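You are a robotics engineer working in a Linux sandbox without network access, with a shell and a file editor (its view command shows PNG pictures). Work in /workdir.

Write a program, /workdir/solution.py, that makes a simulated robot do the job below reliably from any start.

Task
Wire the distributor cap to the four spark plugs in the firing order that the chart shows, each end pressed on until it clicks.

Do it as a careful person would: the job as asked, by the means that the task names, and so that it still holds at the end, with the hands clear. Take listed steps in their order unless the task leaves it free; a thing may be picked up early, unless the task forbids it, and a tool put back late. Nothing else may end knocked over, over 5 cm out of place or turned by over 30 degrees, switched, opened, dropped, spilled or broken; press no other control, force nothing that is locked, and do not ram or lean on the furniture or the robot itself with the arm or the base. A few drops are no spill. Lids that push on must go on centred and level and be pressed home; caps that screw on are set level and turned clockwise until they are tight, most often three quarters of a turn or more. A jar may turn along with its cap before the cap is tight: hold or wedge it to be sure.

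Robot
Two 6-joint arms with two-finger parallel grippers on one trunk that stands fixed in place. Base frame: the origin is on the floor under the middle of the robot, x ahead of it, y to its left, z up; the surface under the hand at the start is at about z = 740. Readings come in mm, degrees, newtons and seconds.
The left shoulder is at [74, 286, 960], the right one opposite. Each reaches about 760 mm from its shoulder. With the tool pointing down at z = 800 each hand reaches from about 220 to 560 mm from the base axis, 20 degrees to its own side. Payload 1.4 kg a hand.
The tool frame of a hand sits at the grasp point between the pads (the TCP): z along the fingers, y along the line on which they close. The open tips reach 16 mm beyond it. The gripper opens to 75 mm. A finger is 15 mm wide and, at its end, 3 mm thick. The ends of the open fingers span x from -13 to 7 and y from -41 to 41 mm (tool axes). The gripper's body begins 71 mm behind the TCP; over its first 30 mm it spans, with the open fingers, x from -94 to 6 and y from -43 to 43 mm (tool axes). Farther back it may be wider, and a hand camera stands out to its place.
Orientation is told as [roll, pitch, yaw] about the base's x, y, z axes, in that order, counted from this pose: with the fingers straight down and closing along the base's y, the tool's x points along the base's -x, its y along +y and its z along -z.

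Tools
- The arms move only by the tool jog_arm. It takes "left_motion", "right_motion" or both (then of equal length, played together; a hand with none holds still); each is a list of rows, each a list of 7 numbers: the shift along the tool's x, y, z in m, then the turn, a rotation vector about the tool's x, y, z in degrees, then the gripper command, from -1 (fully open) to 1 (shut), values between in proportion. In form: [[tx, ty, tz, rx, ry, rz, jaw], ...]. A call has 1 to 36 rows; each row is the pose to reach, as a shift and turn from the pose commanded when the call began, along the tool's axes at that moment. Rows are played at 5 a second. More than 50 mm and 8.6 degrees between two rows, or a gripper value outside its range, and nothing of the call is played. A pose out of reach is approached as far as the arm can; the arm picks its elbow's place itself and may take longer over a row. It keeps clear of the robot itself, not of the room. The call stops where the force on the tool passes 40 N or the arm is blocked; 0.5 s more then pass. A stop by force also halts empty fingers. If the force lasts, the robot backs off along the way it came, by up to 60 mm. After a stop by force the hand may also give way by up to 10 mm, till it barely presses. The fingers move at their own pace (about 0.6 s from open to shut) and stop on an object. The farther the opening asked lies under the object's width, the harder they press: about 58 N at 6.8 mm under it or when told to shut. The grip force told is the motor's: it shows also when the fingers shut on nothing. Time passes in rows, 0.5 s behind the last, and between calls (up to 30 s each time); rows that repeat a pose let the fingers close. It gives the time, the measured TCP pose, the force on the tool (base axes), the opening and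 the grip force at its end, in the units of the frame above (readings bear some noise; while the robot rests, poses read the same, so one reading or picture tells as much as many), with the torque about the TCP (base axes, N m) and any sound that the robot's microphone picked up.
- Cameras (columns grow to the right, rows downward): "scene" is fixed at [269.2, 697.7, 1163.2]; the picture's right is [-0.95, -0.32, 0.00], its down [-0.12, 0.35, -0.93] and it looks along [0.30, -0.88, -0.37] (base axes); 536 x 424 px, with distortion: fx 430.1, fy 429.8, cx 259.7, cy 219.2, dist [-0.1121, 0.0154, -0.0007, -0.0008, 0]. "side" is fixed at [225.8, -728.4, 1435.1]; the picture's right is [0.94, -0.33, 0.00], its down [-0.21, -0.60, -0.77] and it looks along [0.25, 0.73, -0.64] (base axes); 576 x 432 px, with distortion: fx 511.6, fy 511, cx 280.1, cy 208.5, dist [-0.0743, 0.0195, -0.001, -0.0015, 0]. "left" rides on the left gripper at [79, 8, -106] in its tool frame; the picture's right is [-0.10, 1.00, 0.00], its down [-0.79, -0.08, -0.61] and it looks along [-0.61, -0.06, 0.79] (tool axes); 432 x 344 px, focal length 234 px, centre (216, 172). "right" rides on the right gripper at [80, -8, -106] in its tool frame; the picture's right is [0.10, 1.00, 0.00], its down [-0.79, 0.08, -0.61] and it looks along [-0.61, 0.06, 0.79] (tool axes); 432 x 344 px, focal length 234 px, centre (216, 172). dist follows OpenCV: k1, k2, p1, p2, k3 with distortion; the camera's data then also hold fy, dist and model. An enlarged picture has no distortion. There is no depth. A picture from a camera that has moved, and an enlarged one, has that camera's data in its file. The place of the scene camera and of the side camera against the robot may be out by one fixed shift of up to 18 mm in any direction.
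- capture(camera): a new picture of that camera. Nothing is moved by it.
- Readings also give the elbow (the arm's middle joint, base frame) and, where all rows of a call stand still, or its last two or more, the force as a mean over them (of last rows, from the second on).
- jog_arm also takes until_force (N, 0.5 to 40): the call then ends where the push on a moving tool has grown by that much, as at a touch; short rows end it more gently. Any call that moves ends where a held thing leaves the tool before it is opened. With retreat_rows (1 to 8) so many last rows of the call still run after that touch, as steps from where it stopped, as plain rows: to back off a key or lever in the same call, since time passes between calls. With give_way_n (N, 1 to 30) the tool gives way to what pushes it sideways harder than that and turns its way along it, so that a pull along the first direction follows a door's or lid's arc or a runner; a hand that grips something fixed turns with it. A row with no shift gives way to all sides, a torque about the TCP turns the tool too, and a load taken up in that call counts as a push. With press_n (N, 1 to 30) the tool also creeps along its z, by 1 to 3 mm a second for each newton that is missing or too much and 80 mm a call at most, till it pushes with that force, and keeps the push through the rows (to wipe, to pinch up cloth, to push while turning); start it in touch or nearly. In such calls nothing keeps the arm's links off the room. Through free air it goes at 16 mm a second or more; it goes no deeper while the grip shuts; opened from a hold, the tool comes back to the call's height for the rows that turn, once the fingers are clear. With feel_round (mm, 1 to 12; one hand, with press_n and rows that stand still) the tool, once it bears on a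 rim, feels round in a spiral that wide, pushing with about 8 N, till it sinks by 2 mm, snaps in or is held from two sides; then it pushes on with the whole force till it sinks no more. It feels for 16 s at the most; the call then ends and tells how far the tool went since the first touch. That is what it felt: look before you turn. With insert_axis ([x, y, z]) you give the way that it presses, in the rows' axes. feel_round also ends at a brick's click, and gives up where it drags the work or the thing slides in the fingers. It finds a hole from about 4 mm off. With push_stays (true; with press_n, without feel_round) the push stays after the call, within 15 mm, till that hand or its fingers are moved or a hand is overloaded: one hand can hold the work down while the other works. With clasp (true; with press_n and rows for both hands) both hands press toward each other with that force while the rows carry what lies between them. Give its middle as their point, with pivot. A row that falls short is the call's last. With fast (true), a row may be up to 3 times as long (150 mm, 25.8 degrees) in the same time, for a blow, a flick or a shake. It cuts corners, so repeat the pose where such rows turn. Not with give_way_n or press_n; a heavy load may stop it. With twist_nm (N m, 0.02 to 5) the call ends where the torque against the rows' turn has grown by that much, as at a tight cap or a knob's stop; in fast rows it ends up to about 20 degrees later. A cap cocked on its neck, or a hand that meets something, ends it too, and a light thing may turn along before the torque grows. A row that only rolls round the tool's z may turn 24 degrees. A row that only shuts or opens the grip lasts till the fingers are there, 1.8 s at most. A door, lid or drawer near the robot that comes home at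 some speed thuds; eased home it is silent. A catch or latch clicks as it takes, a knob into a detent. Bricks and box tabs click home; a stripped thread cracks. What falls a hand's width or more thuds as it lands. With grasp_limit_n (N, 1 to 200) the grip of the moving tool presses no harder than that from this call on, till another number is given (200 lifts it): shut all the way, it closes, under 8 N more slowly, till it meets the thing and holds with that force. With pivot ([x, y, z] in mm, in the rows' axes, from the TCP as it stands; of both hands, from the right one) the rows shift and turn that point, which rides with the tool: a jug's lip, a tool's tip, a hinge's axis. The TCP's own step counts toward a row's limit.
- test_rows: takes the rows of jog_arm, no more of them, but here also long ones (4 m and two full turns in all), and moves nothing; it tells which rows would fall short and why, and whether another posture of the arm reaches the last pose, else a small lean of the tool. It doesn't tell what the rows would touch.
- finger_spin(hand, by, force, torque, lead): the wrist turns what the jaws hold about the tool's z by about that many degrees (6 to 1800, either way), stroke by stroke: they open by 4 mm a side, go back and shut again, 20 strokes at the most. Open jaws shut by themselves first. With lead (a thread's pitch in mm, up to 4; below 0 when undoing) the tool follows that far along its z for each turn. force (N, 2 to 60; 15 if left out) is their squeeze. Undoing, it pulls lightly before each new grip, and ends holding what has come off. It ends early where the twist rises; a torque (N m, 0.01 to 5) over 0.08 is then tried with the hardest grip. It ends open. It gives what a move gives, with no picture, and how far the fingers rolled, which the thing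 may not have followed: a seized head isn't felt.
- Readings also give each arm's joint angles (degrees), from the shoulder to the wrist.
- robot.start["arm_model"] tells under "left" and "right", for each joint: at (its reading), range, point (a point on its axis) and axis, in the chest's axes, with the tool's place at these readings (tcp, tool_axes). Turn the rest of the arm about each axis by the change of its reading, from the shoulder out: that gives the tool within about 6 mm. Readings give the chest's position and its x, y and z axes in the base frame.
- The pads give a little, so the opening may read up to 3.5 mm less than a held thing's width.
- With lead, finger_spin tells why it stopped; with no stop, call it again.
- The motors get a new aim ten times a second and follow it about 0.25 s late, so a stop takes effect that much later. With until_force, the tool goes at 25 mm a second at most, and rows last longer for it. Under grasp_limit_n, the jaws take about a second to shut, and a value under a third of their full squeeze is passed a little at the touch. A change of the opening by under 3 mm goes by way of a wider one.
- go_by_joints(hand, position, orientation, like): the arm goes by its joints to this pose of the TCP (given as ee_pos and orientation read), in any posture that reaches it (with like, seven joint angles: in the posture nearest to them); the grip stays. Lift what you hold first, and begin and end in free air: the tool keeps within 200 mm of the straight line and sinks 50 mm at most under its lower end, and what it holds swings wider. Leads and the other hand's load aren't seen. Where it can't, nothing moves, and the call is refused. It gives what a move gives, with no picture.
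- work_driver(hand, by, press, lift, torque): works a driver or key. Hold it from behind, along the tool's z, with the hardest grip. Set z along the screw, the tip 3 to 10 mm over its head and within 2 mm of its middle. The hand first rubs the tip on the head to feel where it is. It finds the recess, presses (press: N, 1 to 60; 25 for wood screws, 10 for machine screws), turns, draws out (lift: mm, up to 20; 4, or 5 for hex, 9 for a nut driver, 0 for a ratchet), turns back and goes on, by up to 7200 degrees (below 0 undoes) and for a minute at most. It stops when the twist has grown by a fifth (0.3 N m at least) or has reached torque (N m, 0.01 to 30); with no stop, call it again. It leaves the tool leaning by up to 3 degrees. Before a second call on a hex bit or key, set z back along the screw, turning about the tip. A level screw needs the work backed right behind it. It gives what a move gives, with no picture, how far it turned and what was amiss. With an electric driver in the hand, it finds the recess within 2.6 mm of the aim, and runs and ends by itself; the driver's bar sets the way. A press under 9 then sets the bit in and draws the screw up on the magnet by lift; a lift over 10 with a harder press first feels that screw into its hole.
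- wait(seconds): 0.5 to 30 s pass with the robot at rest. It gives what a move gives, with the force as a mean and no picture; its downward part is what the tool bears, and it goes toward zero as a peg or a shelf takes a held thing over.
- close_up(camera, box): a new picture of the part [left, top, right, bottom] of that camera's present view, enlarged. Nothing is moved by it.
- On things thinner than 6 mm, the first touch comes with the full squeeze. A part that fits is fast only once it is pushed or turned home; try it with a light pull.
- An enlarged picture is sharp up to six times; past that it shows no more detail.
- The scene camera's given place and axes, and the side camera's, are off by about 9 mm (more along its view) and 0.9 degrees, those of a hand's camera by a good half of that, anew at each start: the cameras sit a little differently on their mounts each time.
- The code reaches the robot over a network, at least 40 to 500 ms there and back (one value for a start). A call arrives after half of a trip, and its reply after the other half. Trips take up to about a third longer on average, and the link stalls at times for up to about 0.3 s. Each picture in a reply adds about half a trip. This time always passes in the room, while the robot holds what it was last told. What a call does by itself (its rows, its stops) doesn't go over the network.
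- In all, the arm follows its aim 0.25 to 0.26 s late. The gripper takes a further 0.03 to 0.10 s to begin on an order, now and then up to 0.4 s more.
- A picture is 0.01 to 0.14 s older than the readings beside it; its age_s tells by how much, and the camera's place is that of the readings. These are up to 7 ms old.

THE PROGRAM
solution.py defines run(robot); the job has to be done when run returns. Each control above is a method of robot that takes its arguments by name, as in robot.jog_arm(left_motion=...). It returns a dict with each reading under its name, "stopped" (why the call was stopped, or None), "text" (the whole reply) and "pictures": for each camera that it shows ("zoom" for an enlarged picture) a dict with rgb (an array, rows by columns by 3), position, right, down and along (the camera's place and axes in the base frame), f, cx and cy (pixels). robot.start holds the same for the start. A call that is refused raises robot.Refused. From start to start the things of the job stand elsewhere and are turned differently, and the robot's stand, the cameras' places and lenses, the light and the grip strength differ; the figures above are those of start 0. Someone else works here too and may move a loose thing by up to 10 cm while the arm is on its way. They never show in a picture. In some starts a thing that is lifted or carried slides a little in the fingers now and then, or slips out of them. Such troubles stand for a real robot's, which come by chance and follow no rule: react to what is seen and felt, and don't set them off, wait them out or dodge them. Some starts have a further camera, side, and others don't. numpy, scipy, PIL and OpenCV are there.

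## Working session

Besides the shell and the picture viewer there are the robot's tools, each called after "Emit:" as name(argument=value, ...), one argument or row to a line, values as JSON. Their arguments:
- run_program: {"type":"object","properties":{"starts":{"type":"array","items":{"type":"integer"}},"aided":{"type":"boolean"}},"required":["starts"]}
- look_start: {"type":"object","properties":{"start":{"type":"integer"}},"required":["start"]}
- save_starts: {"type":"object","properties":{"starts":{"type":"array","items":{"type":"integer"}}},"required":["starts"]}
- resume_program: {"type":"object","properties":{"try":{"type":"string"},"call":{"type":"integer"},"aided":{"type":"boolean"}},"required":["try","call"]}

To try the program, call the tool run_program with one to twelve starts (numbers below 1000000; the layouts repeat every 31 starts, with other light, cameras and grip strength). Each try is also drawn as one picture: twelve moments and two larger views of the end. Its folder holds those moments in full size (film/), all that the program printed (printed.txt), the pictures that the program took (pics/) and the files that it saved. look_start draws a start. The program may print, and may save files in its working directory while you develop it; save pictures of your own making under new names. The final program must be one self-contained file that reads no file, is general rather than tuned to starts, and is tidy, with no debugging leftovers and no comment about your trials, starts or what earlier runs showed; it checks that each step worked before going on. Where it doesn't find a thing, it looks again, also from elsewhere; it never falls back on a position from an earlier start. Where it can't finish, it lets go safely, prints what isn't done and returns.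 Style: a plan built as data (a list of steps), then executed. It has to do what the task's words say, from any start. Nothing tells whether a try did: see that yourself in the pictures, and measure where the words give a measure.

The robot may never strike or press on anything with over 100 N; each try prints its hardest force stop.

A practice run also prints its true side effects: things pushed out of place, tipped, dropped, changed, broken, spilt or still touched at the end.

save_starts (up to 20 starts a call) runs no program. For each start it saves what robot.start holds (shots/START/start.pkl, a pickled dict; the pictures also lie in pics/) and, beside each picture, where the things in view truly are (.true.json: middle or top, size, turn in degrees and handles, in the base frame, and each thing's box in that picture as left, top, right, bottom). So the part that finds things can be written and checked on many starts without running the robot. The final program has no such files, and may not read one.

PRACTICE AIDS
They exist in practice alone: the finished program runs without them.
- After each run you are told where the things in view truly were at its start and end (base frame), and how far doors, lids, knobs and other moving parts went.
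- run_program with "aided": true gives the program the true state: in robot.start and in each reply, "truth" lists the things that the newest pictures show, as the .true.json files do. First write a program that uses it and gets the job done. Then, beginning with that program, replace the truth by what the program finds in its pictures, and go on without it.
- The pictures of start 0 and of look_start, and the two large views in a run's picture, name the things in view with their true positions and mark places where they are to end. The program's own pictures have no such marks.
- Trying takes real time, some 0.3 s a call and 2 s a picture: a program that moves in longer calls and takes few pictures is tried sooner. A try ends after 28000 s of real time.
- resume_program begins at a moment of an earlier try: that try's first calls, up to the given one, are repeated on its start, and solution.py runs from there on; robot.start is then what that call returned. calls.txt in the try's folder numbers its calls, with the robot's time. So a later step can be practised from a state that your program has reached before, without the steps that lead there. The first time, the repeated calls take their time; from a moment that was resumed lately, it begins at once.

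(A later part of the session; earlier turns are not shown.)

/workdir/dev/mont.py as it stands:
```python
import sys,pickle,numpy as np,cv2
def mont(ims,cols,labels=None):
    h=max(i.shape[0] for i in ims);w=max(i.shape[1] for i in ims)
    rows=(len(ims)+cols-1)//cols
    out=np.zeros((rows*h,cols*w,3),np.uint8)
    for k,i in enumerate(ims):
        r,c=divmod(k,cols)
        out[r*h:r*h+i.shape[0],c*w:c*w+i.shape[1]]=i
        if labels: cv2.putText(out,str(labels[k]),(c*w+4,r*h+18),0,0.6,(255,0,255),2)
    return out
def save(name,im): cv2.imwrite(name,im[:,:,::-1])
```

```bash
cd /workdir; cat dev/src/d_robot.py; cat dev/dbg.py
```

```text
# ---------------------------------------------------------------- the robot

JOINTS = [0, 1, 3, 4, 5, 6]
OPENING = 75.0


class Chain:
    """The joints of one arm."""

    def __init__(self, model, chest):
        self.home = np.array(model["at"])[JOINTS]
        self.limits = np.array(model["range"])[JOINTS]
        self.points = np.array(model["point"])[JOINTS] + chest
        self.axes = unit(np.array(model["axis"])[JOINTS])
        self.tool = frame(squared_up(model["tool_axes"]), np.add(model["tcp"], chest))

    def forward(self, angles):
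        """The tool's pose, and a point and the direction of each joint's axis."""
        pose, points, axes = np.eye(4), [], []
        for point, axis, change in zip(self.points, self.axes, angles - self.home):
            points.append(place(pose, point))
            axes.append(pose[:3, :3] @ axis)
            rotation = turn(axis * change)
            pose = pose @ frame(rotation, point - rotation @ point)
        return pose @ self.tool, np.array(points), np.array(axes)

    def loads(self, angles):
        """The torque of the arm's weight on each joint, in N m."""
        tool, points, axes = self.forward(angles)
        masses = [(points[2], 1.2, 2), ((points[2] + points[3]) / 2, 0.5, 3), (points[3], 0.4, 3),
                  (points[4], 0.4, 4), (place(tool, (-40, 0, -110)), 0.9, 6)]
        return sum(0.00981 * mass * (axes * np.cross(UP, centre - points)).sum(1) * (np.arange(6) < carriers)
                   for centre, mass, carriers in masses)

    def solve(self, goal, angles):
        """Joint angles near the given ones that reach `goal`, or None; the joints' limits are not heeded."""
        for _ in range(30):
            tool, points, axes = self.forward(angles)
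            miss = np.r_[goal[:3, 3] - tool[:3, 3], 3.5 * turn_of(goal[:3, :3] @ tool[:3, :3].T)]
            if np.linalg.norm(miss) < 0.02:
                return angles
            slopes = np.c_[np.radians(np.cross(axes, tool[:3, 3] - points)), 3.5 * axes].T
            change = np.linalg.solve(slopes.T @ slopes + 0.01 * np.eye(6), slopes.T @ miss)
            angles = angles + change * min(1, 20 / np.abs(change).max())
        return None

    def room(self, angles):
        """Degrees left to the nearest joint limit."""
        return min((angles - self.limits[:, 0]).min(), (self.limits[:, 1] - angles).min())


class Rig:
    """Moves the arms and takes pictures, and learns from those how the arms differ from their readings.

    `state` holds the board's x, y, z and yaw, then for each arm the errors of its joints' readings,
    the joints' give under load and the step from the told to the true place of its camera.
    """

    ARM_DOUBT = [2.6] * 6 + [0.01, 0.2, 0.2, 0.5, 0.5, 0.5] + [4.5, 3, 5, 0.6, 0.6, 0.6]
    PLAY = scatter_of(1.3, 1.3, 1.3, 0.4, 0.4, 0.4)

    def __init__(self, robot):
        self.robot, self.reading = robot, robot.start
        chest = np.array(robot.start["chest position"])
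        self.chains = {h: Chain(robot.start["arm_model"][h], chest) for h in HANDS}
        self.mounts = {h: inverse(self.told(h)) @ View(robot.start["pictures"][h]).pose for h in HANDS}
        self.openings = dict.fromkeys(HANDS, OPENING)
        self.own = {"left": slice(4, 22), "right": slice(22, 40)}
        self.state = np.zeros(40)
        self.doubt = scatter_of(15, 15, 1.5, 2, *self.ARM_DOUBT * 2)
        for hand in HANDS:
            self.state[self.own[hand]][9:12] = 0.4

    def call(self, name, **arguments):
        reply = getattr(self.robot, name)(**arguments)
        if "left_ee_pos" in reply:
            self.reading = reply
        return reply

    def told(self, hand):
        roll, pitch, yaw = self.reading[hand + "_orientation"]
        return tool_pose(self.reading[hand + "_ee_pos"], pitch, yaw, roll)

    def angles(self, hand):
        return np.array(self.reading[hand + "_joint angles"])[JOINTS]

    def width(self, hand):
        return self.reading[hand + "_width"]

    def board(self, state=None):
        x, y, z, yaw = (self.state if state is None else state)[:4]
        return frame(turn(yaw * UP), (x, y, z))

    def mount(self, hand, state=None):
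        return self.mounts[hand] @ nudge((self.state if state is None else state)[self.own[hand]][12:])

    def bend(self, hand, angles, state=None):
        """By how much the true joint angles exceed those read."""
        own = (self.state if state is None else state)[self.own[hand]]
        return own[:6] + own[6:12] * self.chains[hand].loads(angles)

    def tool(self, hand, state=None):
        """Where the tool truly is, as far as known."""
        chain, angles = self.chains[hand], self.angles(hand)
        true = chain.forward(angles + self.bend(hand, angles, state))[0]
        return true @ inverse(chain.forward(angles)[0]) @ self.told(hand)

    def posture(self, hand, goal, near=None):
        """The joint readings at which the tool is truly at `goal`, or None."""
        angles = self.chains[hand].solve(goal, self.chains[hand].home if near is None else near)
        return None if angles is None else angles - self.bend(hand, angles)

    def reaches(self, hand, goal, margin=2):
        angles = self.posture(hand, goal)
        return angles is not None and self.chains[hand].room(angles) > margin

    def way_to(self, hand, goal):
        """The step, in the tool's axes, that takes it truly to `goal`."""
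        chain, now = self.chains[hand], self.angles(hand)
        angles = self.posture(hand, goal, now)
        if angles is None:
            return step_of(inverse(self.tool(hand)) @ goal)
        error = inverse(chain.forward(now)[0]) @ self.told(hand)
        return step_of(inverse(self.told(hand)) @ chain.forward(angles)[0] @ error)

    def jog(self, steps, pace=36.0, rest=1, **options):
        """Plays one straight step for each hand, at `pace` mm a row, and `rest` still rows behind it."""
        count = max(max(np.linalg.norm(s[:3]) / pace, np.linalg.norm(s[3:]) / (0.2 * pace)) for s in steps.values())
        count = int(np.clip(np.ceil(count), 1, 36 - rest))
        shares = np.minimum(np.arange(1, count + rest + 1) / count, 1)
        motions = {}
        for hand, step in steps.items():
            jaw = 1 - 2 * self.openings[hand] / OPENING
            motions[hand + "_motion"] = [[*(share * step * ([0.001] * 3 + [1] * 3)).tolist(), jaw] for share in shares]
        return self.call("jog_arm", **motions, **options)

    def move(self, goals, within=None, **options):
        """Moves the tools straight to true poses; with `within` (mm), corrects until they are that near."""
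        steps = {hand: self.way_to(hand, goal) for hand, goal in goals.items()}
        for _ in range(4):
            reply = self.jog(steps, **options)
            if reply["stopped"]:
                raise Trouble("the arm was stopped: " + reply["stopped"])
            steps = {hand: self.way_to(hand, goal) for hand, goal in goals.items()}
            if within is None or all(np.linalg.norm(step) < within for step in steps.values()):
                break
        return reply

    def set_jaws(self, hand, opening, **options):
        self.openings[hand] = opening
        return self.jog({hand: np.zeros(6)}, **options)

    def look(self, hand):
        picture = self.call("capture", camera=hand)["pictures"][hand]
        return View(picture, self.tool(hand) @ self.mount(hand))

    def zoom(self, hand, view, point, times):
        half = view.size / (2 * times)
        centre = np.clip(view.project(point), half, view.size - half)
        box = np.r_[centre - half, centre + half].round().astype(int).tolist()
        return View(self.call("close_up", camera=hand, box=box)["pictures"]["zoom"], view.pose)

    def sight(self, hand, views, shape, pose_at, play, enough):
        """Finds a known shape in a hand's views and learns from it; returns its pose in the camera's axes."""
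        def seen_at(state):
            return inverse(self.tool(hand, state) @ self.mount(hand, state)) @ pose_at(state)

        expected = seen_at(self.state)
        slopes = np.zeros((6, len(self.state)))
        for k in np.r_[:4, self.own[hand]]:
            slopes[:, k] = step_of(seen_at(self.state + 0.01 * np.eye(len(self.state))[k]) @ inverse(expected)) / 0.01
        scatter = slopes @ self.doubt @ slopes.T + play
        moved = stepping(views[0].pose @ expected, views[0].pose)
        blur = np.clip(np.sqrt(np.diag(scatter)[3:].max()) * 5, 5, 20)
        step = search(shape, moved, views[:1], scatter, np.r_[np.geomspace(blur, 2, int(4 + blur / 3)), 2])
        step, left, support = fit(shape, moved, views[:1], scatter, (4, 3, 2), step)
        if len(views) > 1:
            step, left, support = fit(shape, moved, views, scatter, (6, 4, 3, 2, 2), step)
        self.last = dict(support=support, step=step, scatter=scatter, left=left, pose=moved(step), odds=step @ np.linalg.solve(scatter, step))
        if support < enough or step @ np.linalg.solve(scatter, step) > 40:
            return None
        gain = self.doubt @ slopes.T @ np.linalg.inv(scatter)
        self.state = self.state + gain @ step
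        self.doubt = self.doubt - gain @ (scatter - left) @ gain.T
        return nudge(step) @ expected

    def sight_fingers(self, hand, view):
        play = scatter_of(0.3, 0.3, 0.3, 0.1, 0.1, 0.1)
        return self.sight(hand, [view], Fingers(), lambda state: self.tool(hand, state), play, 0.6) is not None

    def sight_board(self, hand, views, shape=BOARD, enough=0.5):
        """Looks for the board; where it is found, the views get their poses from it."""
        seen = self.sight(hand, views, shape, self.board, self.PLAY, enough)
        for view in views if seen is not None else ():
            view.pose = self.board() @ inverse(seen)
        return seen is not None
import sys,pickle,time;sys.path.insert(0,'/workdir/dev')
from sol import *
import sol
from mont import mont,save
np.set_printoptions(suppress=True,precision=1,linewidth=200)
class Tap:
    """records every call"""
    def __init__(s,robot):
        s._r=robot;s.start=robot.start;s.Refused=robot.Refused;s.log=[('start',{},robot.start)]
    def __getattr__(s,name):
        f=getattr(s._r,name)
        def g(**kw):
            r=f(**kw);s.log.append((name,kw,r));return r
        return g
    def dump(s): pickle.dump(s.log,open('log.pkl','wb'))
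_f=None
def note(*a):
    global _f
    if _f is None:_f=open('notes.txt','w')
    print(*a,file=_f,flush=True)
def image(view,sc=2): return cv2.resize(np.clip(view.rgb,0,255).astype(np.uint8),None,fx=sc,fy=sc,interpolation=cv2.INTER_CUBIC)
def overlay(im,view,shape,pose,sc=2,reach=3):
    p,n,k=shape.outline(view,pose)
    if len(p):
        w=place(pose,p);o,wt=match_edges(view,w,n,k,reach)
        for u,a,b in zip(view.project(w),o,wt):
            cv2.circle(im,tuple(int(round(x*4)) for x in (u+.5)*sc-.5),4,(0,255,0) if b>.5 and abs(a)<1.2 else (255,0,255),-1,shift=2)
    return im
def draw(view,shape,pose,sc=2): return overlay(image(view,sc),view,shape,pose,sc)
class Replay(Tap):
    """answers the first n calls from an earlier log, then goes live"""
    def __init__(s,robot,run,n):
        s.old=pickle.load(open(f'/workdir/runs/{run}/log.pkl','rb'))[:n+1]
        s._r=robot;s.start=s.old[0][2];s.Refused=getattr(robot,'Refused',Exception);s.log=[s.old[0]]
    def __getattr__(s,name):
        def g(**kw):
            k=len(s.log)
            if k<len(s.old):
                assert s.old[k][0]==name,(k,name,s.old[k][0])
                r=s.old[k][2]
            else:
                if s._r is None: raise StopIteration
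                r=getattr(s._r,name)(**kw)
            s.log.append((name,kw,r));return r
        return g
```

```bash
cd /workdir; cat dev/ex.py; cat solution.py; cat dev/exp013.py
```

```text
from dbg import *
def truth_end(t):
    a=np.radians(t['yaw']+90);d=np.array([np.cos(a),np.sin(a),0])
    return frame(swing(UP,d),np.array(t['centre'])-23.5*d)
def tr(r,near=None):
    o=[]
    for t in r.get('truth',[]):
        if 'end' in t['name'] and t['centre'][2]>765:o.append((t['name'][:3],t['centre'],t['yaw'],t['tilt']))
    return o
def setup(robot):
    rig=Rig(robot);P=robot.start['pictures']
    b,sc=find_board([View(P[c]) for c in('scene','side') if c in P]);rig.state[:4]=[b[0],b[1],TABLE,b[2]]
    for h in HANDS: rig.sight_fingers(h,View(P[h],rig.tool(h)@rig.mount(h)))
    return rig
def lookboard(rig,h,tag=''):
    v=rig.look(h);ok=rig.sight_board(h,[v]);l=rig.last
    note('board',tag,h,ok,round(l['support'],2),round(l['odds']),l['step']);return v
def calib(rig):
    rig.move({h:tool_pose((290,SIDE[h]*300,1010)) for h in HANDS})
    for h in ('right','left'):
        s=SIDE[h];c=rig.board()[:3,3]
        for p,pi,ya in (((-210,s*130,230),-10,-s*15),((-170,s*110,190),-5,-s*45),((-170,s*70,200),-45,-s*35)):
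            G=tool_pose(c+p,pi,ya)
            if not rig.reaches(h,G):note('skip',h,p);continue
            rig.move({h:G});lookboard(rig,h)
        rig.move({h:tool_pose((290,s*300,1010))})
    note(rig.state[:4],rig.state[4:22],rig.state[22:])
def locate(kind,views,guess,sig,blurs=(10,7,5,4,3,2,2)):
    moved=stepping(guess,guess@shift((0,0,23)));S=scatter_of(*sig)
    st=search(ENDS[kind],moved,views[:1],S,blurs)
    st,left,su=fit(ENDS[kind],moved,views[:1],S,(4,3,2),st)
    if len(views)>1:st,left,su=fit(ENDS[kind],moved,views,S,(8,6,4,3,2,2),st)
    note('locate',kind,round(su,2),st,np.sqrt(np.diag(left)))
    return moved(st),su
def state(rig,h,r,tag=''):
    note(tag,h,'t',r.get('time'),'F',r.get(h+'_force'),r.get(h+'_mean force'),'w',r.get(h+'_width'),r.get(h+'_gripper_force'),'stop',r.get('stopped'),'tool',rig.tool(h)[:3,3],[(k,v) for k,v in r.items() if not k.startswith(('left_','right_','chest')) and k not in('text','time','pictures','truth','stopped')])
def pick(rig,h,kind,E,pitch):
    c=place(E,(0,0,23.5));yaw=np.degrees(np.arctan2(E[1,2],E[0,2]))
    rig.openings[h]=50
    rig.move({h:tool_pose(c+[0,0,130],10,yaw)})
    G=tool_pose([c[0],c[1],rig.state[2]+14],pitch,yaw)
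    rig.move({h:shift((0,0,35))@G},within=2)
    v=rig.look(h);z=rig.zoom(h,v,c,2.5)
    E,su=locate(kind,[v,z],E,(6,6,6,4,4,.01))
    save(f'pick_{h}.png',mont([draw(x,ENDS[kind],E) for x in (v,z)],2))
    c=place(E,(0,0,23.5));yaw=np.degrees(np.arctan2(E[1,2],E[0,2]));note('end',c,yaw)
    G=tool_pose(c+[0,0,5.5],pitch,yaw)
    rig.move({h:shift((0,0,10))@G},within=1.5)
    state(rig,h,rig.move({h:G},pace=8),'down');note(step_of(inverse(G)@rig.tool(h)))
    state(rig,h,rig.set_jaws(h,0),'shut')
    held=inverse(rig.tool(h))@E
    state(rig,h,rig.move({h:shift((0,0,200))@G},pace=20),'up')
    return held
def grasp(slant,height,spin=0):
    c,s=np.cos(np.radians(slant)),np.sin(np.radians(slant))
    return frame(turn(spin*UP)@np.array([[-c,0,s],[0,1,0],[-s,0,-c]]),(0,0,height))
HANG=np.array([[1,2,-40,-25,12,0],[18,30,-40,-35,14,6],[38,54,-40,-65,20,14],[64,65,-43,-115,28,25],[91,70,-53,-167,36,42]])
def hanging(E):
    tilt=angle_between(E[:3,2],UP);az=np.degrees(np.arctan2(E[1,2],E[0,2]))
    a,b,c,t,y=[np.interp(tilt,HANG[:,0],HANG[:,k]) for k in range(1,6)]
    return frame(turn((az+y)*UP)@turn(t*Y_AXIS),place(E,(0,0,23.5))+turn(az*UP)@[a,b,c])@shift((0,0,-23))
def best_grasp(E,az,slant,height):
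    G=[E@grasp(slant,height,s) for s in range(0,360,2)]
    want=np.array([np.cos(np.radians(az)),np.sin(np.radians(az))])
    return max(G,key=lambda g:unit(g[:2,2])@want)
def take(rig,h,kind,E,az,tag):
    rig.openings[h]=55
    G=best_grasp(E,az,64,21);note('take posture',rig.posture(h,G),rig.posture(h,G@shift((0,0,-90))))
    rig.move({h:G@shift((0,0,-170))});rig.move({h:G@shift((0,0,-90))})
    v=rig.look(h);note(tr(rig.robot.log[-1][2]))
    E,su=locate(kind,[v],E,(15,15,15,8,8,.01),(16,12,10,7,5,4,3,2,2));ims=[draw(v,ENDS[kind],E,1)]
    note('seen',place(E,(0,0,23)),E[:3,2].round(2).tolist())
    G=best_grasp(E,az,64,21);rig.move({h:G@shift((0,0,-45))},pace=20)
    v=rig.look(h);note(tr(rig.robot.log[-1][2]));z=rig.zoom(h,v,place(E,(0,0,23)),2.5)
    E,su=locate(kind,[v,z],E,(6,6,6,6,6,.01));ims+=[draw(x,ENDS[kind],E,1) for x in(v,z)]
    note('seen',place(E,(0,0,23)),E[:3,2].round(2).tolist())
    G=best_grasp(E,az,64,21);rig.move({h:G},pace=15,within=2)
    v=rig.look(h);z=rig.zoom(h,v,place(E,(0,0,23)),2.5)
    E,su=locate(kind,[v,z],E,(4,4,4,4,4,.01));ims+=[draw(x,ENDS[kind],E,1) for x in(v,z)]
    held=inverse(rig.tool(h))@E;note('before shut',held[:3,3],held[:3,2].round(2).tolist())
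    state(rig,h,rig.set_jaws(h,0),'shut')
    v=rig.look(h);z=rig.zoom(h,v,place(E,(0,0,23)),2.5);ims+=[draw(z,ENDS[kind],E,1)]
    save(f'take{tag}.png',mont(ims,3))
    return flat(held)
def flat(held):
    a=unit(held[:3,2]*[1,0,1]);c=place(held,(0,0,23))*[1,0,1]
    return frame(np.array([np.cross(Y_AXIS,a),Y_AXIS,a]).T,c-23*a)
HELD={'orange':Shape([('orange',(0,0),[(0,8.8),(9,8.8)]),('orange',(0,0),[(33,8.36),(46,4.75)]),('plain',(0,0),[(9,8.8),(33,8.8)]),('plain',(0,0),[(46,3.5),(56,3.5)])]),
      'black':Shape([('brass',(0,0),[(0,2.4),(2,3.75),(12.75,3.75)]),('black',(0,0),[(12.75,8.5),(14,8.5)]),('plain',(0,0),[(14,8.5),(34.3,8.5),(39,7.15)]),('black',(0,0),[(39,7.15),(47,4.85)]),('plain',(0,0),[(47,3.5),(56,3.5)])])}
def over(rig,held,at,top,az,gap):
    B=rig.board();E=frame(turn(az*UP),place(B,(*at,top+gap)))
    G=E@inverse(held)
    if G[:2,2]@E[:2,0]<0:G=E@frame(turn(180*UP))@inverse(held)
    return G
def align(rig,h,kind,held,at,top,az,gap,tag):
    v=rig.look(h);T=rig.tool(h);tip=place(T@held,(0,0,0))
    z=rig.zoom(h,v,tip+[0,0,12],2.2)
    ok=rig.sight_board(h,[v,z],enough=.3);l=rig.last;note('board',ok,round(l['support'],2),round(l['odds']),l['step'],np.sqrt(np.diag(l['left'])))
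    Tt=v.pose@inverse(rig.mount(h));E=Tt@held
    moved=stepping(E,E@shift((0,0,20)));S=scatter_of(1.5,1,3,1,3,.01)
    st=search(HELD[kind],moved,[z],S,(14,10,7,5,4,3,2));st,left,su=fit(HELD[kind],moved,[z],S,(5,4,3,2,2),st)
    E=moved(st);held=inverse(Tt)@E;note('held',round(su,2),st,np.sqrt(np.diag(left)),held[:3,3],held[:3,2].round(2).tolist())
    save(f'align{tag}.png',mont([overlay(draw(x,BOARD,rig.board()),x,HELD[kind],E) for x in(v,z)],2))
    note('miss',place(inverse(rig.board()),E[:3,3])-[*at,top],'tilt',E[:3,2].round(3).tolist())
    return held,T@inverse(Tt)
STIFF=np.array([80,80,80,11,10,10.])
class Pusher:
    """commands true poses plus the give under a force, relative to the pose aimed at last"""
    def __init__(s,rig,h):
        s.rig,s.h=rig,h;s.ch=rig.chains[h];s.q=rig.angles(h)
        s.err=inverse(s.ch.forward(s.q)[0])@rig.told(h);s.aim=rig.told(h)
    def cmd(s,goal,force):
        q=s.rig.posture(s.h,goal,s.q);M,P,A=s.ch.forward(q)
        q=q+np.degrees(np.cross(A,M[:3,3]-P)@force/1000/STIFF);s.qc=q
        return s.ch.forward(q)[0]@s.err
    def play(s,seq,**kw):
        C=[s.cmd(g,np.asarray(f,float)) for g,f in seq];jaw=1-2*s.rig.openings[s.h]/75
        r=s.rig.call('jog_arm',**{s.h+'_motion':[[*(step_of(inverse(s.aim)@c)*([.001]*3+[1]*3)).tolist(),jaw] for c in C]},**kw)
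        s.aim=s.rig.told(s.h) if r['stopped'] else C[-1]
        q=s.rig.angles(s.h);M,P,A=s.ch.forward(q);F=np.array(r.get(s.h+'_mean force',r[s.h+'_force']));T=np.array(r[s.h+'_torque'])
        note('      lag',s.qc-q,'tau',(-(np.cross(A,M[:3,3]-P)@F/1000+A@T)).round(2).tolist())
        return r
def insert(rig,h,kind,held,at,top,az,tag):
    A=lambda gap:over(rig,held,at,top,az,gap)
    rig.move({h:A(14)},pace=15)
    held,D=align(rig,h,kind,held,at,top,az,14,tag+'1')
    rig.move({h:D@A(5)},pace=6)
    held,D=align(rig,h,kind,held,at,top,az,4,tag+'2')
    def tip():
        p=place(inverse(D@rig.board()),place(rig.tool(h)@held,(0,0,0)))-[*at,top];note('   tip',p);return p
    P=Pusher(rig,h)
    r=P.play([(D@A(g),-f*UP) for g,f in((3,0),(2,0),(1,0),(0,.5),(-2,1),(-4,2),(-5,3),(-5,4),(-5,4),(-5,4))]);state(rig,h,r,'enter');d=-tip()[2];f0=4
    for f in (7,11,15,19):
        if d<2:break
        G=D@A(-d-2)
        r=P.play([(G,-x*UP) for x in((f0+f)/2,f,f,f)]);state(rig,h,r,f'press {f}');d=-tip()[2];f0=f
        if 'heard' in r or r['stopped']:break
    if not r['stopped']:r=P.play([(D@A(-d+.25*f0),-x*UP) for x in np.r_[np.linspace(f0,0,7),0,0]]);state(rig,h,r,'relax');tip()
    align(rig,h,kind,held,at,top,az,0,tag+'3')
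import sys; sys.path.insert(0,'/workdir/dev')
from ex import *
import exp013
def run(robot):
    robot=Replay(robot,'013_start0',110)
    try: main(robot)
    finally: robot.dump()
def main(robot):
    rig=exp013.main(robot);note('here',len(robot.log))
    rig.move({'left':shift((0,60,30))@rig.tool('left'),'right':shift((0,-80,20))@rig.tool('right')})
    rig.move({h:tool_pose((290,SIDE[h]*300,1000)) for h in HANDS})
    T=[t for t in robot.start['truth'] if t['name'].startswith('black') and t['centre'][1]==-205][0]
    H={'right':flat(pick(rig,'right','black',truth_end(T),28))}
    rig.move({'right':tool_pose((340,-250,1080),-55,20)},pace=30)
    rig.move({'right':tool_pose((350,40,1080),-55,80)},pace=30)
    rig.move({'right':tool_pose((350,70,1030),-35,85)},pace=30)
    rig.move({'left':tool_pose((360,330,1000),-70,-70)})
    E=hanging(rig.tool('right')@H['right']);note('expected',place(E,(0,0,23)))
    H['left']=take(rig,'left','orange',E,-72,'b')
    job={'right':('black',TOWERS[1],TOWER_TOP,68),'left':('orange',PLUGS[1],PLUG_TOP,-25)}
    def at(h,gap):return over(rig,H[h],*job[h][1:],gap)
    rig.call('capture',camera='side')
    rig.move({'right':shift((0,0,50))@rig.tool('right'),'left':shift((0,30,50))@rig.tool('left')},pace=25)
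    rig.move({'left':at('left',200),'right':at('right',190)},pace=25)
    rig.call('capture',camera='side');rig.call('capture',camera='scene')
    rig.move({'left':at('left',50),'right':at('right',50)},pace=25)
    for h in ('right','left'):insert(rig,h,job[h][0],H[h],*job[h][1:],h)
    for h in HANDS:
        rig.set_jaws(h,34);rig.move({h:rig.tool(h)@shift((0,0,-50))},pace=20)
    rig.move({h:shift((0,0,40))@rig.tool(h)@shift((0,0,-60)) for h in HANDS})
    for c in ('side','scene','left','right'):rig.call('capture',camera=c)
import sys; sys.path.insert(0,'/workdir/dev')
from ex import *
def run(robot):
    robot=Replay(robot,'010_start0',56)
    try: main(robot)
    finally: robot.dump()
def main(robot):
    rig=setup(robot);calib(rig);h='left'
    T=[t for t in robot.start['truth'] if t['name'].startswith('black')]
    E=truth_end(max(T,key=lambda t:t['centre'][1]))
    held=pick(rig,h,'black',E,28)
    H={'left':flat(shift((-2,0,4))@inverse(grasp(62,23.5)))}
    note(len(robot.log))
    rig.move({'left':tool_pose((360,150,1040),-10,-15)},pace=25)
    E=hanging(rig.tool('left')@H['left']);note('expected',place(E,(0,0,23)))
    H['right']=take(rig,'right','orange',E,60,'')
    job={'left':('black',TOWERS[3],TOWER_TOP,-68),'right':('orange',PLUGS[3],PLUG_TOP,20)}
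    def at(h,gap):return over(rig,H[h],*job[h][1:],gap)
    rig.move({'left':at('left',130),'right':at('right',110)},pace=25)
    rig.call('capture',camera='side')
    rig.move({'left':at('left',50),'right':at('right',50)},pace=25)
    note('here',len(robot.log));H['left']=flat(held)
    for h in HANDS:
        kind=job[h][0]
        rig.move({h:at(h,14)},pace=15)
        H[h],D=align(rig,h,kind,H[h],*job[h][1:],14,h+'1')
        for k in range(3):
            step=rig.way_to(h,D@at(h,4));up=H[h][:3,2]
            back=step+np.r_[10*up+[0,7,0],0,0,1.5]
            rig.call('jog_arm',**{h+'_motion':[[*(s*([.001]*3+[1]*3)).tolist(),1] for s in(back,back,(back+step)/2,step,step)]})
            note('left',rig.way_to(h,D@at(h,4)))
            H[h],D=align(rig,h,kind,H[h],*job[h][1:],4,h+'2')
        note('at',len(robot.log))
        down=-H[h][:3,2]
        def tip():note('   tip',place(inverse(D@rig.board()),place(rig.tool(h)@H[h],(0,0,0)))-[*job[h][1],job[h][2]],step_of(inverse(D@at(h,0))@rig.tool(h))[3:])
        P=Pusher(rig,h)
        def depth():return -place(inverse(D@rig.board()),place(rig.tool(h)@H[h],(0,0,0)))[2]+job[h][2]
        r=P.play([(D@at(h,g),-f*UP) for g,f in((1,0),(0,.5),(-2,1),(-4,1.5),(-5,2),(-5,2),(-5,2))]);state(rig,h,r,'enter');tip()
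        if depth()<1:
            seq=[(shift(rad*np.array([np.cos(a),np.sin(a),0]))@D@at(h,-5),-2*UP) for rad,a in zip(np.linspace(1.5,4,24),np.arange(24)*np.pi/4)]+[(D@at(h,-5),-2*UP)]*2
            r=P.play(seq);state(rig,h,r,'spiral');tip()
        f0=2
        for f in (3.5,5,8,11,14,17,20,24):
            if f>8 and depth()<4:break
            G=D@at(h,-depth()-2)
            r=P.play([(G,-x*UP) for x in((f0+f)/2,f,f,f)]);state(rig,h,r,f'press {f}');tip();f0=f
            if 'heard' in r or r['stopped']:break
        note('pressed',len(robot.log))
        G=D@at(h,-depth())
        if not r['stopped']:r=P.play([(G,-x*UP) for x in np.r_[np.linspace(f0,0,7),0,0]]);state(rig,h,r,'relax');tip()
        r=P.play([(G,x*UP) for x in(1,2,3,3,3)]);state(rig,h,r,'pull');tip()
        r=P.play([(G,x*UP) for x in(2,1,0,0)]);tip()
        align(rig,h,kind,H[h],*job[h][1:],0,h+'3')
        v=rig.look(h);rig.zoom(h,v,place(rig.tool(h)@H[h],(0,0,5)),2.5);note(tr(robot.log[-1][2]))
    for h in HANDS:
        state(rig,h,rig.set_jaws(h,34),'open');v=rig.look(h);rig.zoom(h,v,place(rig.tool(h)@H[h],(0,0,15)),2.2);note(tr(robot.log[-1][2]))
        rig.move({h:rig.tool(h)@shift((0,0,-50))},pace=20);v=rig.look(h);rig.zoom(h,v,place(rig.tool(h)@H[h],(0,0,15)),2.2)
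    rig.move({h:shift((0,0,40))@rig.tool(h)@shift((0,0,-60)) for h in HANDS})
    for c in ('side','scene','left','right'):rig.call('capture',camera=c)
    note(tr(robot.log[-1][2]))
    return rig
```

View /workdir/runs/014_start0/film.png

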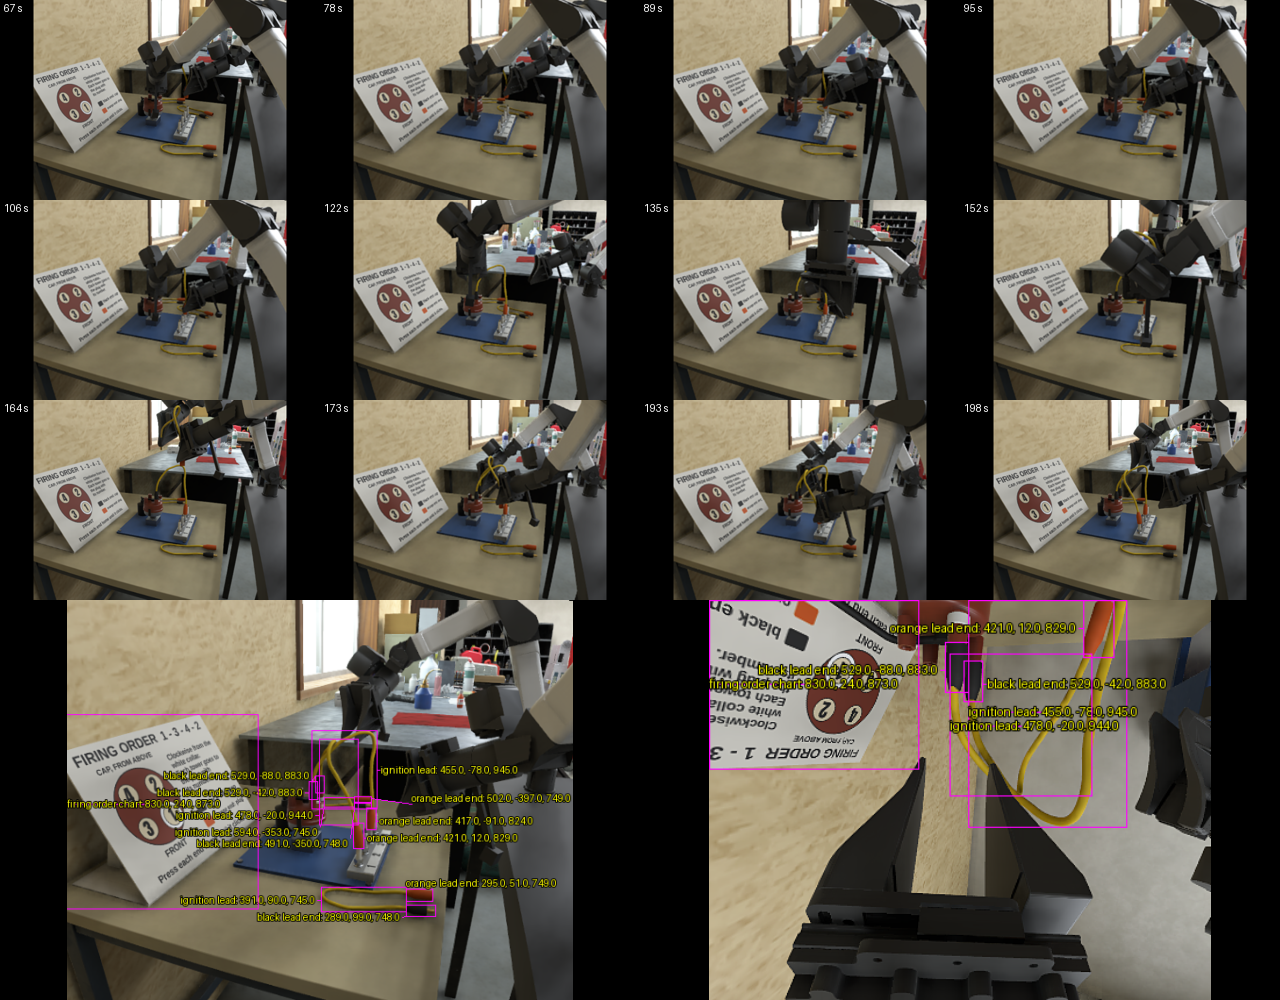

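View /workdir/runs/014_start0/alignleft2.png

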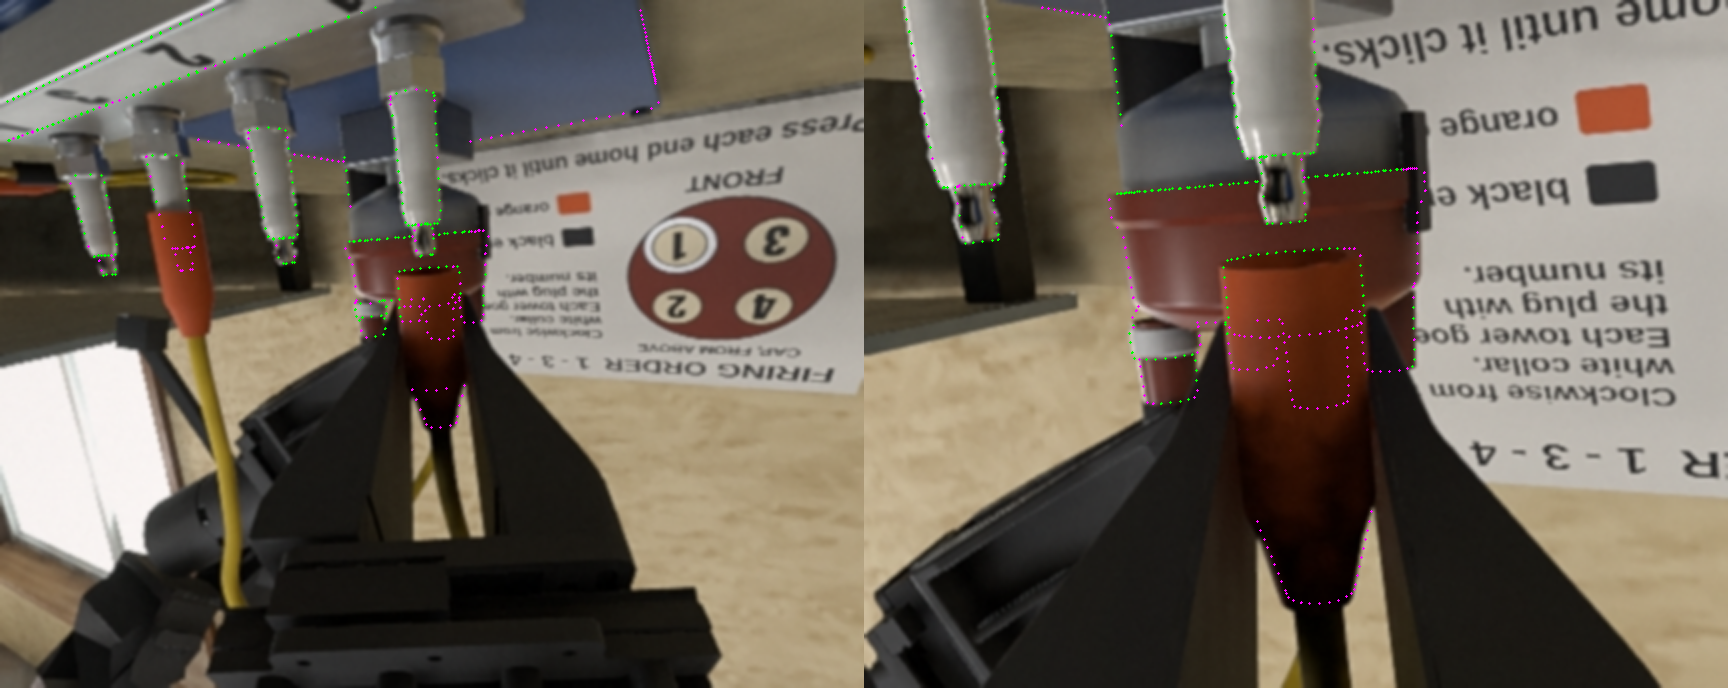

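View /workdir/runs/014_start0/takeb.png

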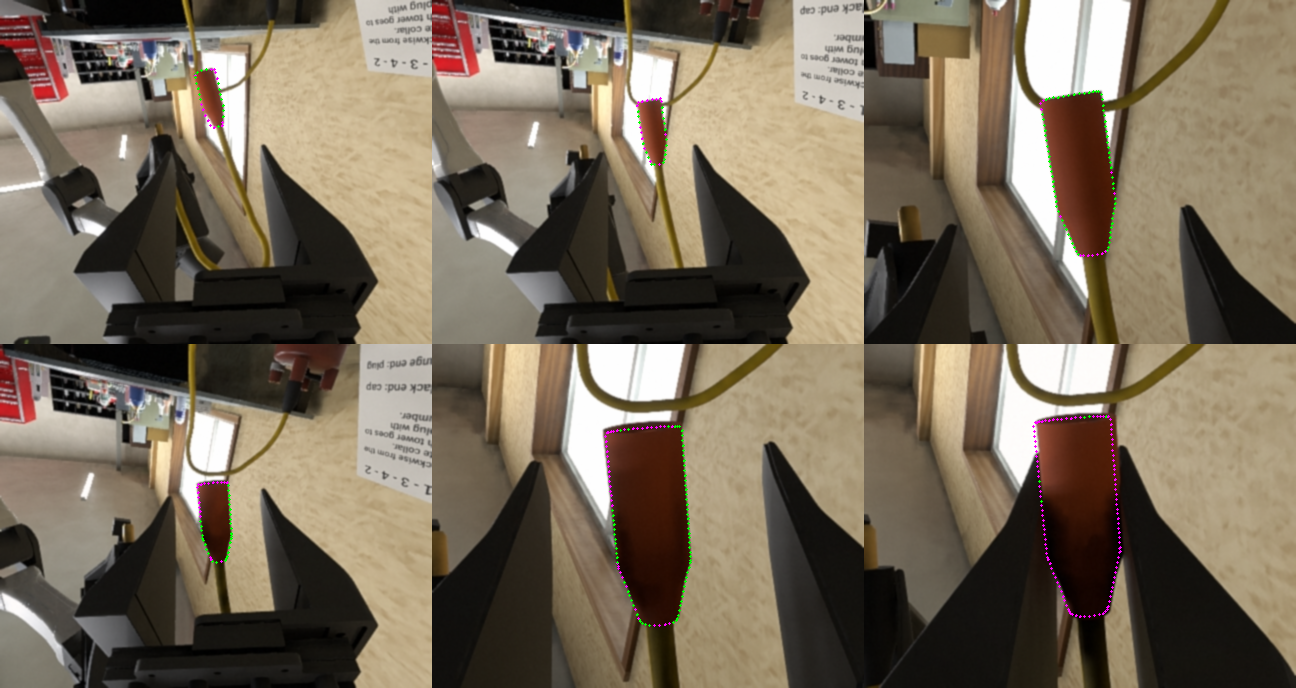

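```bash
cd /workdir; tail -75 runs/014_start0/notes.txt | cut -c1-260; ls runs/014_start0/pics | tail -30
```

```text
   tip [  0.7   0.8 -19.8] [ 0.2 -1.2  0.2]
      lag [-0.3  0.5 -0.5  1.1 -0.6  0. ] tau [-0.13, 1.05, -0.41, 0.15, -0.05, -0.02]
   tip [  0.    0.9 -20.7] [ 0.1 -1.1  0.1]
board True 0.48 2 [-0.2  1.3  0.2  0.4 -0.1  0.1] [0.1 0.2 0.1 0.1 0.  0.1]
held 0.52 [ 0.1  0.1 -0.  -0.1 -0.5 -0. ] [1.  0.2 0.1 0.5 0.4 0. ] [18.5  0.2  9.3] [-0.9, -0.0, -0.45]
miss [  0.8   0.4 -21.2] tilt [-0.034, -0.008, 0.999]
[('bla', [529.0, -42.0, 883.0], -161.0, 0), ('ora', [416.0, -91.0, 824.0], -107.0, 2)]
open left t 108.1 F [0.4, -0.9, 0.6] [0.56, -0.42, 0.21] w 33.6 0.1 stop None tool [524.8 -28.3 884.7] [("left joints allow a turn about the tool's z of", [90.0, -140.0]), ('stops so far', 1)]
[('bla', [529.0, -42.0, 883.0], -161.0, 1), ('ora', [416.0, -91.0, 824.0], -107.0, 2)]
open right t 111.1 F [-1.4, -0.6, 1.6] [-1.68, -0.8, 2.86] w 33.6 0.1 stop None tool [416.6 -86.5 819.8] [("right joints allow a turn about the tool's z of", [110.0, -120.0]), ('stops so far', 1)]
[('bla', [529.0, -42.0, 883.0], -161.0, 1), ('ora', [417.0, -91.0, 824.0], -107.0, 1)]
[('bla', [529.0, -42.0, 883.0], -161.0, 1), ('ora', [417.0, -91.0, 824.0], -107.0, 1)]
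here 111
locate black 0.81 [ 1.9  4.  -0.4 -0.4  0.2  0. ] [0.7 0.3 0.1 0.4 1.  0. ]
end [ 349.4 -200.7  747.9] -22.53417243131556
down right t 133.8 F [0.3, -0.4, 1.7] None w 49.6 0.1 stop None tool [ 351.7 -200.5  755.9] [("right joints allow a turn about the tool's z of", [90.0, -140.0]), ('stops so far', 1)]
[-0.7  1.2 -3.2 -0.2 -0.3 -0.2]
shut right t 135.2 F [0.9, -0.5, 0.9] [1.42, -0.25, 1.08] w 15.6 57.6 stop None tool [ 351.9 -200.2  755.7] [("right joints allow a turn about the tool's z of", [90.0, -140.0]), ('stops so far', 1)]
up right t 137.6 F [-0.4, -0.4, -1.2] None w 15.6 58.1 stop None tool [ 347.9 -200.7  904.5] [('right hand out of reach, approached as far as the arm can', 'row 9 (row 9: joint 4 at its end (1 is at the shoulder); short by 22.0 mm and 0.0 degrees)'), ("right j
expected [392.8 114.4 976. ]
take posture [  8.8  -0.  139.7 -29.4  28.5 -15.2] [ -8.9  -6.6 133.5  14.   13.8 -47.3]
[('bla', [529.0, -42.0, 883.0], -161.0, 1), ('ora', [417.0, -91.0, 824.0], -107.0, 1), ('bla', [348.0, 71.0, 1024.0], -5.0, 29), ('ora', [393.0, 114.0, 972.0], 6.0, 18)]
locate orange 0.53 [ 4.2  3.4 -8.5  7.2  1.8  0. ] [4.  0.9 0.7 2.3 5.8 0. ]
seen [389.3 115.6 966.6] [0.1, 0.33, 0.94]
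[('bla', [529.0, -42.0, 883.0], -161.0, 1), ('ora', [417.0, -91.0, 824.0], -107.0, 1), ('bla', [348.0, 71.0, 1024.0], -5.0, 29), ('ora', [393.0, 114.0, 972.0], 6.0, 18)]
locate orange 0.75 [-1.  -0.2  0.8  3.5 -1.3  0. ] [0.9 0.3 0.2 0.6 1.7 0. ]
seen [389.6 115.  967.6] [0.16, 0.31, 0.94]
locate orange 0.64 [-1.1 -0.6  2.8 -0.5 -0.4  0. ] [0.5 0.2 0.2 0.9 2.5 0. ]
before shut [15.9 -0.7  8.9] [-0.9, -0.01, -0.44]
shut left t 159.2 F [0.6, 0.6, -0.4] [1.13, -0.04, 0.08] w 16.6 58.0 stop None tool [390.8 114.8 967.3] [("left joints allow a turn about the tool's z of", [110.0, -130.0]), ('stops so far', 1)]
board True 0.62 5 [-2.1 -1.  -3.4  0.2 -0.3 -0.3] [0.5 0.6 0.5 0.2 0.1 0.1]
held 0.57 [-0.5  0.2 -0.4  0.   0.3 -0. ] [0.6 0.1 0.1 0.2 1.  0. ] [19.7  0.2 18.4] [-0.89, -0.0, -0.46]
miss [-2.2  4.8 18.6] tilt [-0.005, -0.006, 1.0]
board True 0.64 1 [-1.3  0.2 -1.2  0.1 -0.  -0.3] [0.3 0.4 0.3 0.1 0.1 0.1]
held 0.58 [-0.1  0.   0.   0.   0.1  0. ] [0.6 0.1 0.1 0.2 1.  0. ] [19.8  0.2 18.3] [-0.89, -0.0, -0.46]
miss [3.9 1.9 4.9] tilt [-0.004, -0.003, 1.0]
      lag [0.1 1.4 1.2 1.8 1.8 0.2] tau [-0.54, 1.93, 0.71, 0.11, 0.57, -0.07]
enter right t 172.6 F [-1.7, -0.6, 4.3] [-2.78, -0.07, 4.38] w 15.6 57.9 stop None tool [524.5 -93.1 892.6] [("right joints allow a turn about the tool's z of", [160.0, -80.0]), ('stops so far', 1)]
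   tip [-0.9 -0.4 -4.7]
      lag [0.1 2.2 1.8 4.1 2.9 0.1] tau [-0.2, 3.68, 2.55, 0.92, 0.6, 0.02]
press 7 right t 173.9 F [-0.5, 1.0, 6.8] [-0.29, 0.27, 7.71] w 15.6 58.2 stop None tool [524.6 -93.6 888.5] [("right joints allow a turn about the tool's z of", [160.0, -80.0]), ('stops so far', 1)]
   tip [-0.9 -1.  -8.8]
      lag [ 0.1  3.9  2.8  6.5  4.6 -0.1] tau [0.11, 5.73, 3.87, 1.41, 0.88, 0.06]
press 11 right t 175.3 F [-0.7, -1.0, 11.6] [-0.77, -0.56, 11.92] w 15.6 57.6 stop None tool [524.2 -93.6 885.9] [("right joints allow a turn about the tool's z of", [160.0, -80.0]), ('stops so far', 1)]
   tip [ -1.4  -0.9 -11.4]
      lag [ 0.2  4.9  3.8  8.9  6.4 -0. ] tau [-0.34, 7.26, 4.65, 1.64, 1.43, 0.01]
press 15 right t 176.7 F [-0.7, -0.8, 14.6] [-1.89, -0.29, 15.35] w 15.6 57.7 stop None tool [522.7 -94.1 880.1] [("right joints allow a turn about the tool's z of", [160.0, -80.0]), ('heard', 'snap'), ('stops so far', 1)]
   tip [ -3.2  -1.4 -17.3]
      lag [ 0.2 -0.1  0.2 -0.3  0.9 -0.1] tau [-0.29, -0.06, -0.63, -0.34, 0.26, -0.05]
relax right t 179.1 F [-3.1, -0.5, 1.3] [-2.39, -0.52, 0.18] w 15.6 58.2 stop None tool [524.6 -92.7 884.5] [("right joints allow a turn about the tool's z of", [160.0, -80.0]), ('stops so far', 1)]
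   tip [ -0.8   0.3 -12.7]
board True 0.66 2 [-0.6 -0.3 -1.6 -0.2 -0.1 -0.2] [0.4 0.2 0.2 0.1 0.1 0.1]
held 0.38 [ 1.   0.   0.3  0.  -0.2  0. ] [0.8 0.2 0.1 0.4 1.5 0. ] [19.   0.2 19.1] [-0.89, -0.0, -0.46]
miss [  0.8   2.1 -12.4] tilt [0.004, -0.01, 1.0]
board True 0.52 4 [-1.5  0.3 -1.7  0.2  0.3 -0.5] [0.2 0.2 0.2 0.1 0.1 0.1]
held 0.32 [-0.1  0.1 -2.5  0.1  0.9 -0. ] [1.2 0.2 0.2 0.8 2.  0. ] [18.4  0.1  9.7] [-0.91, -0.0, -0.42]
miss [ 1.1 -0.9 12.4] tilt [0.012, -0.017, 1.0]
board True 0.56 3 [-1.9  1.1 -0.7  0.2  0.2 -0.3] [0.2 0.2 0.2 0.  0.1 0.1]
held 0.32 [-0.1 -0.   0.1  0.2  0.3 -0. ] [1.2 0.2 0.2 0.8 2.  0. ] [18.4  0.2  9.5] [-0.91, -0.0, -0.42]
miss [ 1.2 -0.3  4.4] tilt [0.003, 0.003, 1.0]
      lag [-0.   1.4  0.6  4.8 -0.5 -0. ] tau [0.32, 1.6, 1.51, 0.83, -0.13, -0.03]
enter left t 186.2 F [1.6, 0.1, 3.4] [1.45, -0.3, 3.26] w 16.6 58.1 stop None tool [409.8  14.1 838.7] [("left joints allow a turn about the tool's z of", [130.0, -110.0]), ('stops so far', 1)]
   tip [-0.4 -0.6 -3.2]
      lag [-0.   1.7  1.3  8.2 -0.6 -0.1] tau [0.64, 2.33, 2.93, 1.46, -0.21, -0.01]
press 7 left t 187.6 F [5.3, -2.5, 3.4] [4.4, -1.97, 3.89] w 16.6 58.1 stop None tool [409.4  14.  835.1] [("left joints allow a turn about the tool's z of", [130.0, -110.0]), ('stops so far', 1)]
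   tip [-0.9 -0.7 -6.8]
      lag [-0.   2.8  2.2 12.  -0.7 -0.1] tau [0.28, 3.93, 3.94, 2.14, -0.13, -0.06]
press 11 left t 188.9 F [4.0, -1.2, 6.8] [3.56, -2.14, 7.6] w 16.6 58.7 stop None tool [408.3  14.  829.1] [("left joints allow a turn about the tool's z of", [120.0, -110.0]), ('stops so far', 1)]
   tip [ -2.   -0.6 -12.8]
      lag [ 0.4  3.7  3.4 17.2 -1.2  0.1] tau [0.46, 5.17, 5.03, 2.67, -0.24, 0.02]
press 15 left t 190.8 F [1.0, -0.6, 0.6] [4.69, -2.67, 10.39] w 16.6 57.9 stop stopped in row 4 (left hand): the arm was blocked; the commanded pose is now the measured one tool [413.5  13.3 827.3] [("left joints allow a turn about the tool's z of", [130.0, -1
   tip [  3.5  -1.5 -14.6]
board True 0.34 4 [-1.8  0.9 -1.8 -0.2  0.1 -0.2] [0.2 0.4 0.2 0.1 0.1 0.1]
held 0.37 [-0.1  0.   1.5  0.3 -0.4  0. ] [1.2 0.1 0.3 0.4 2.5 0. ] [17.   0.3  8.9] [-0.91, -0.01, -0.42]
miss [  4.8  -2.4 -13.7] tilt [-0.015, 0.012, 1.0]
181_zoom.json
181_zoom.png
183_right.json
183_right.png
184_zoom.json
184_zoom.png
191_right.json
191_right.png
192_zoom.json
192_zoom.png
194_left.json
194_left.png
195_zoom.json
195_zoom.png
198_left.json
198_left.png
199_zoom.json
199_zoom.png
204_left.json
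204_left.png
205_zoom.json
205_zoom.png
212_side.json
212_side.png
213_scene.json
213_scene.png
214_left.json
214_left.png
215_right.json
215_right.png
```

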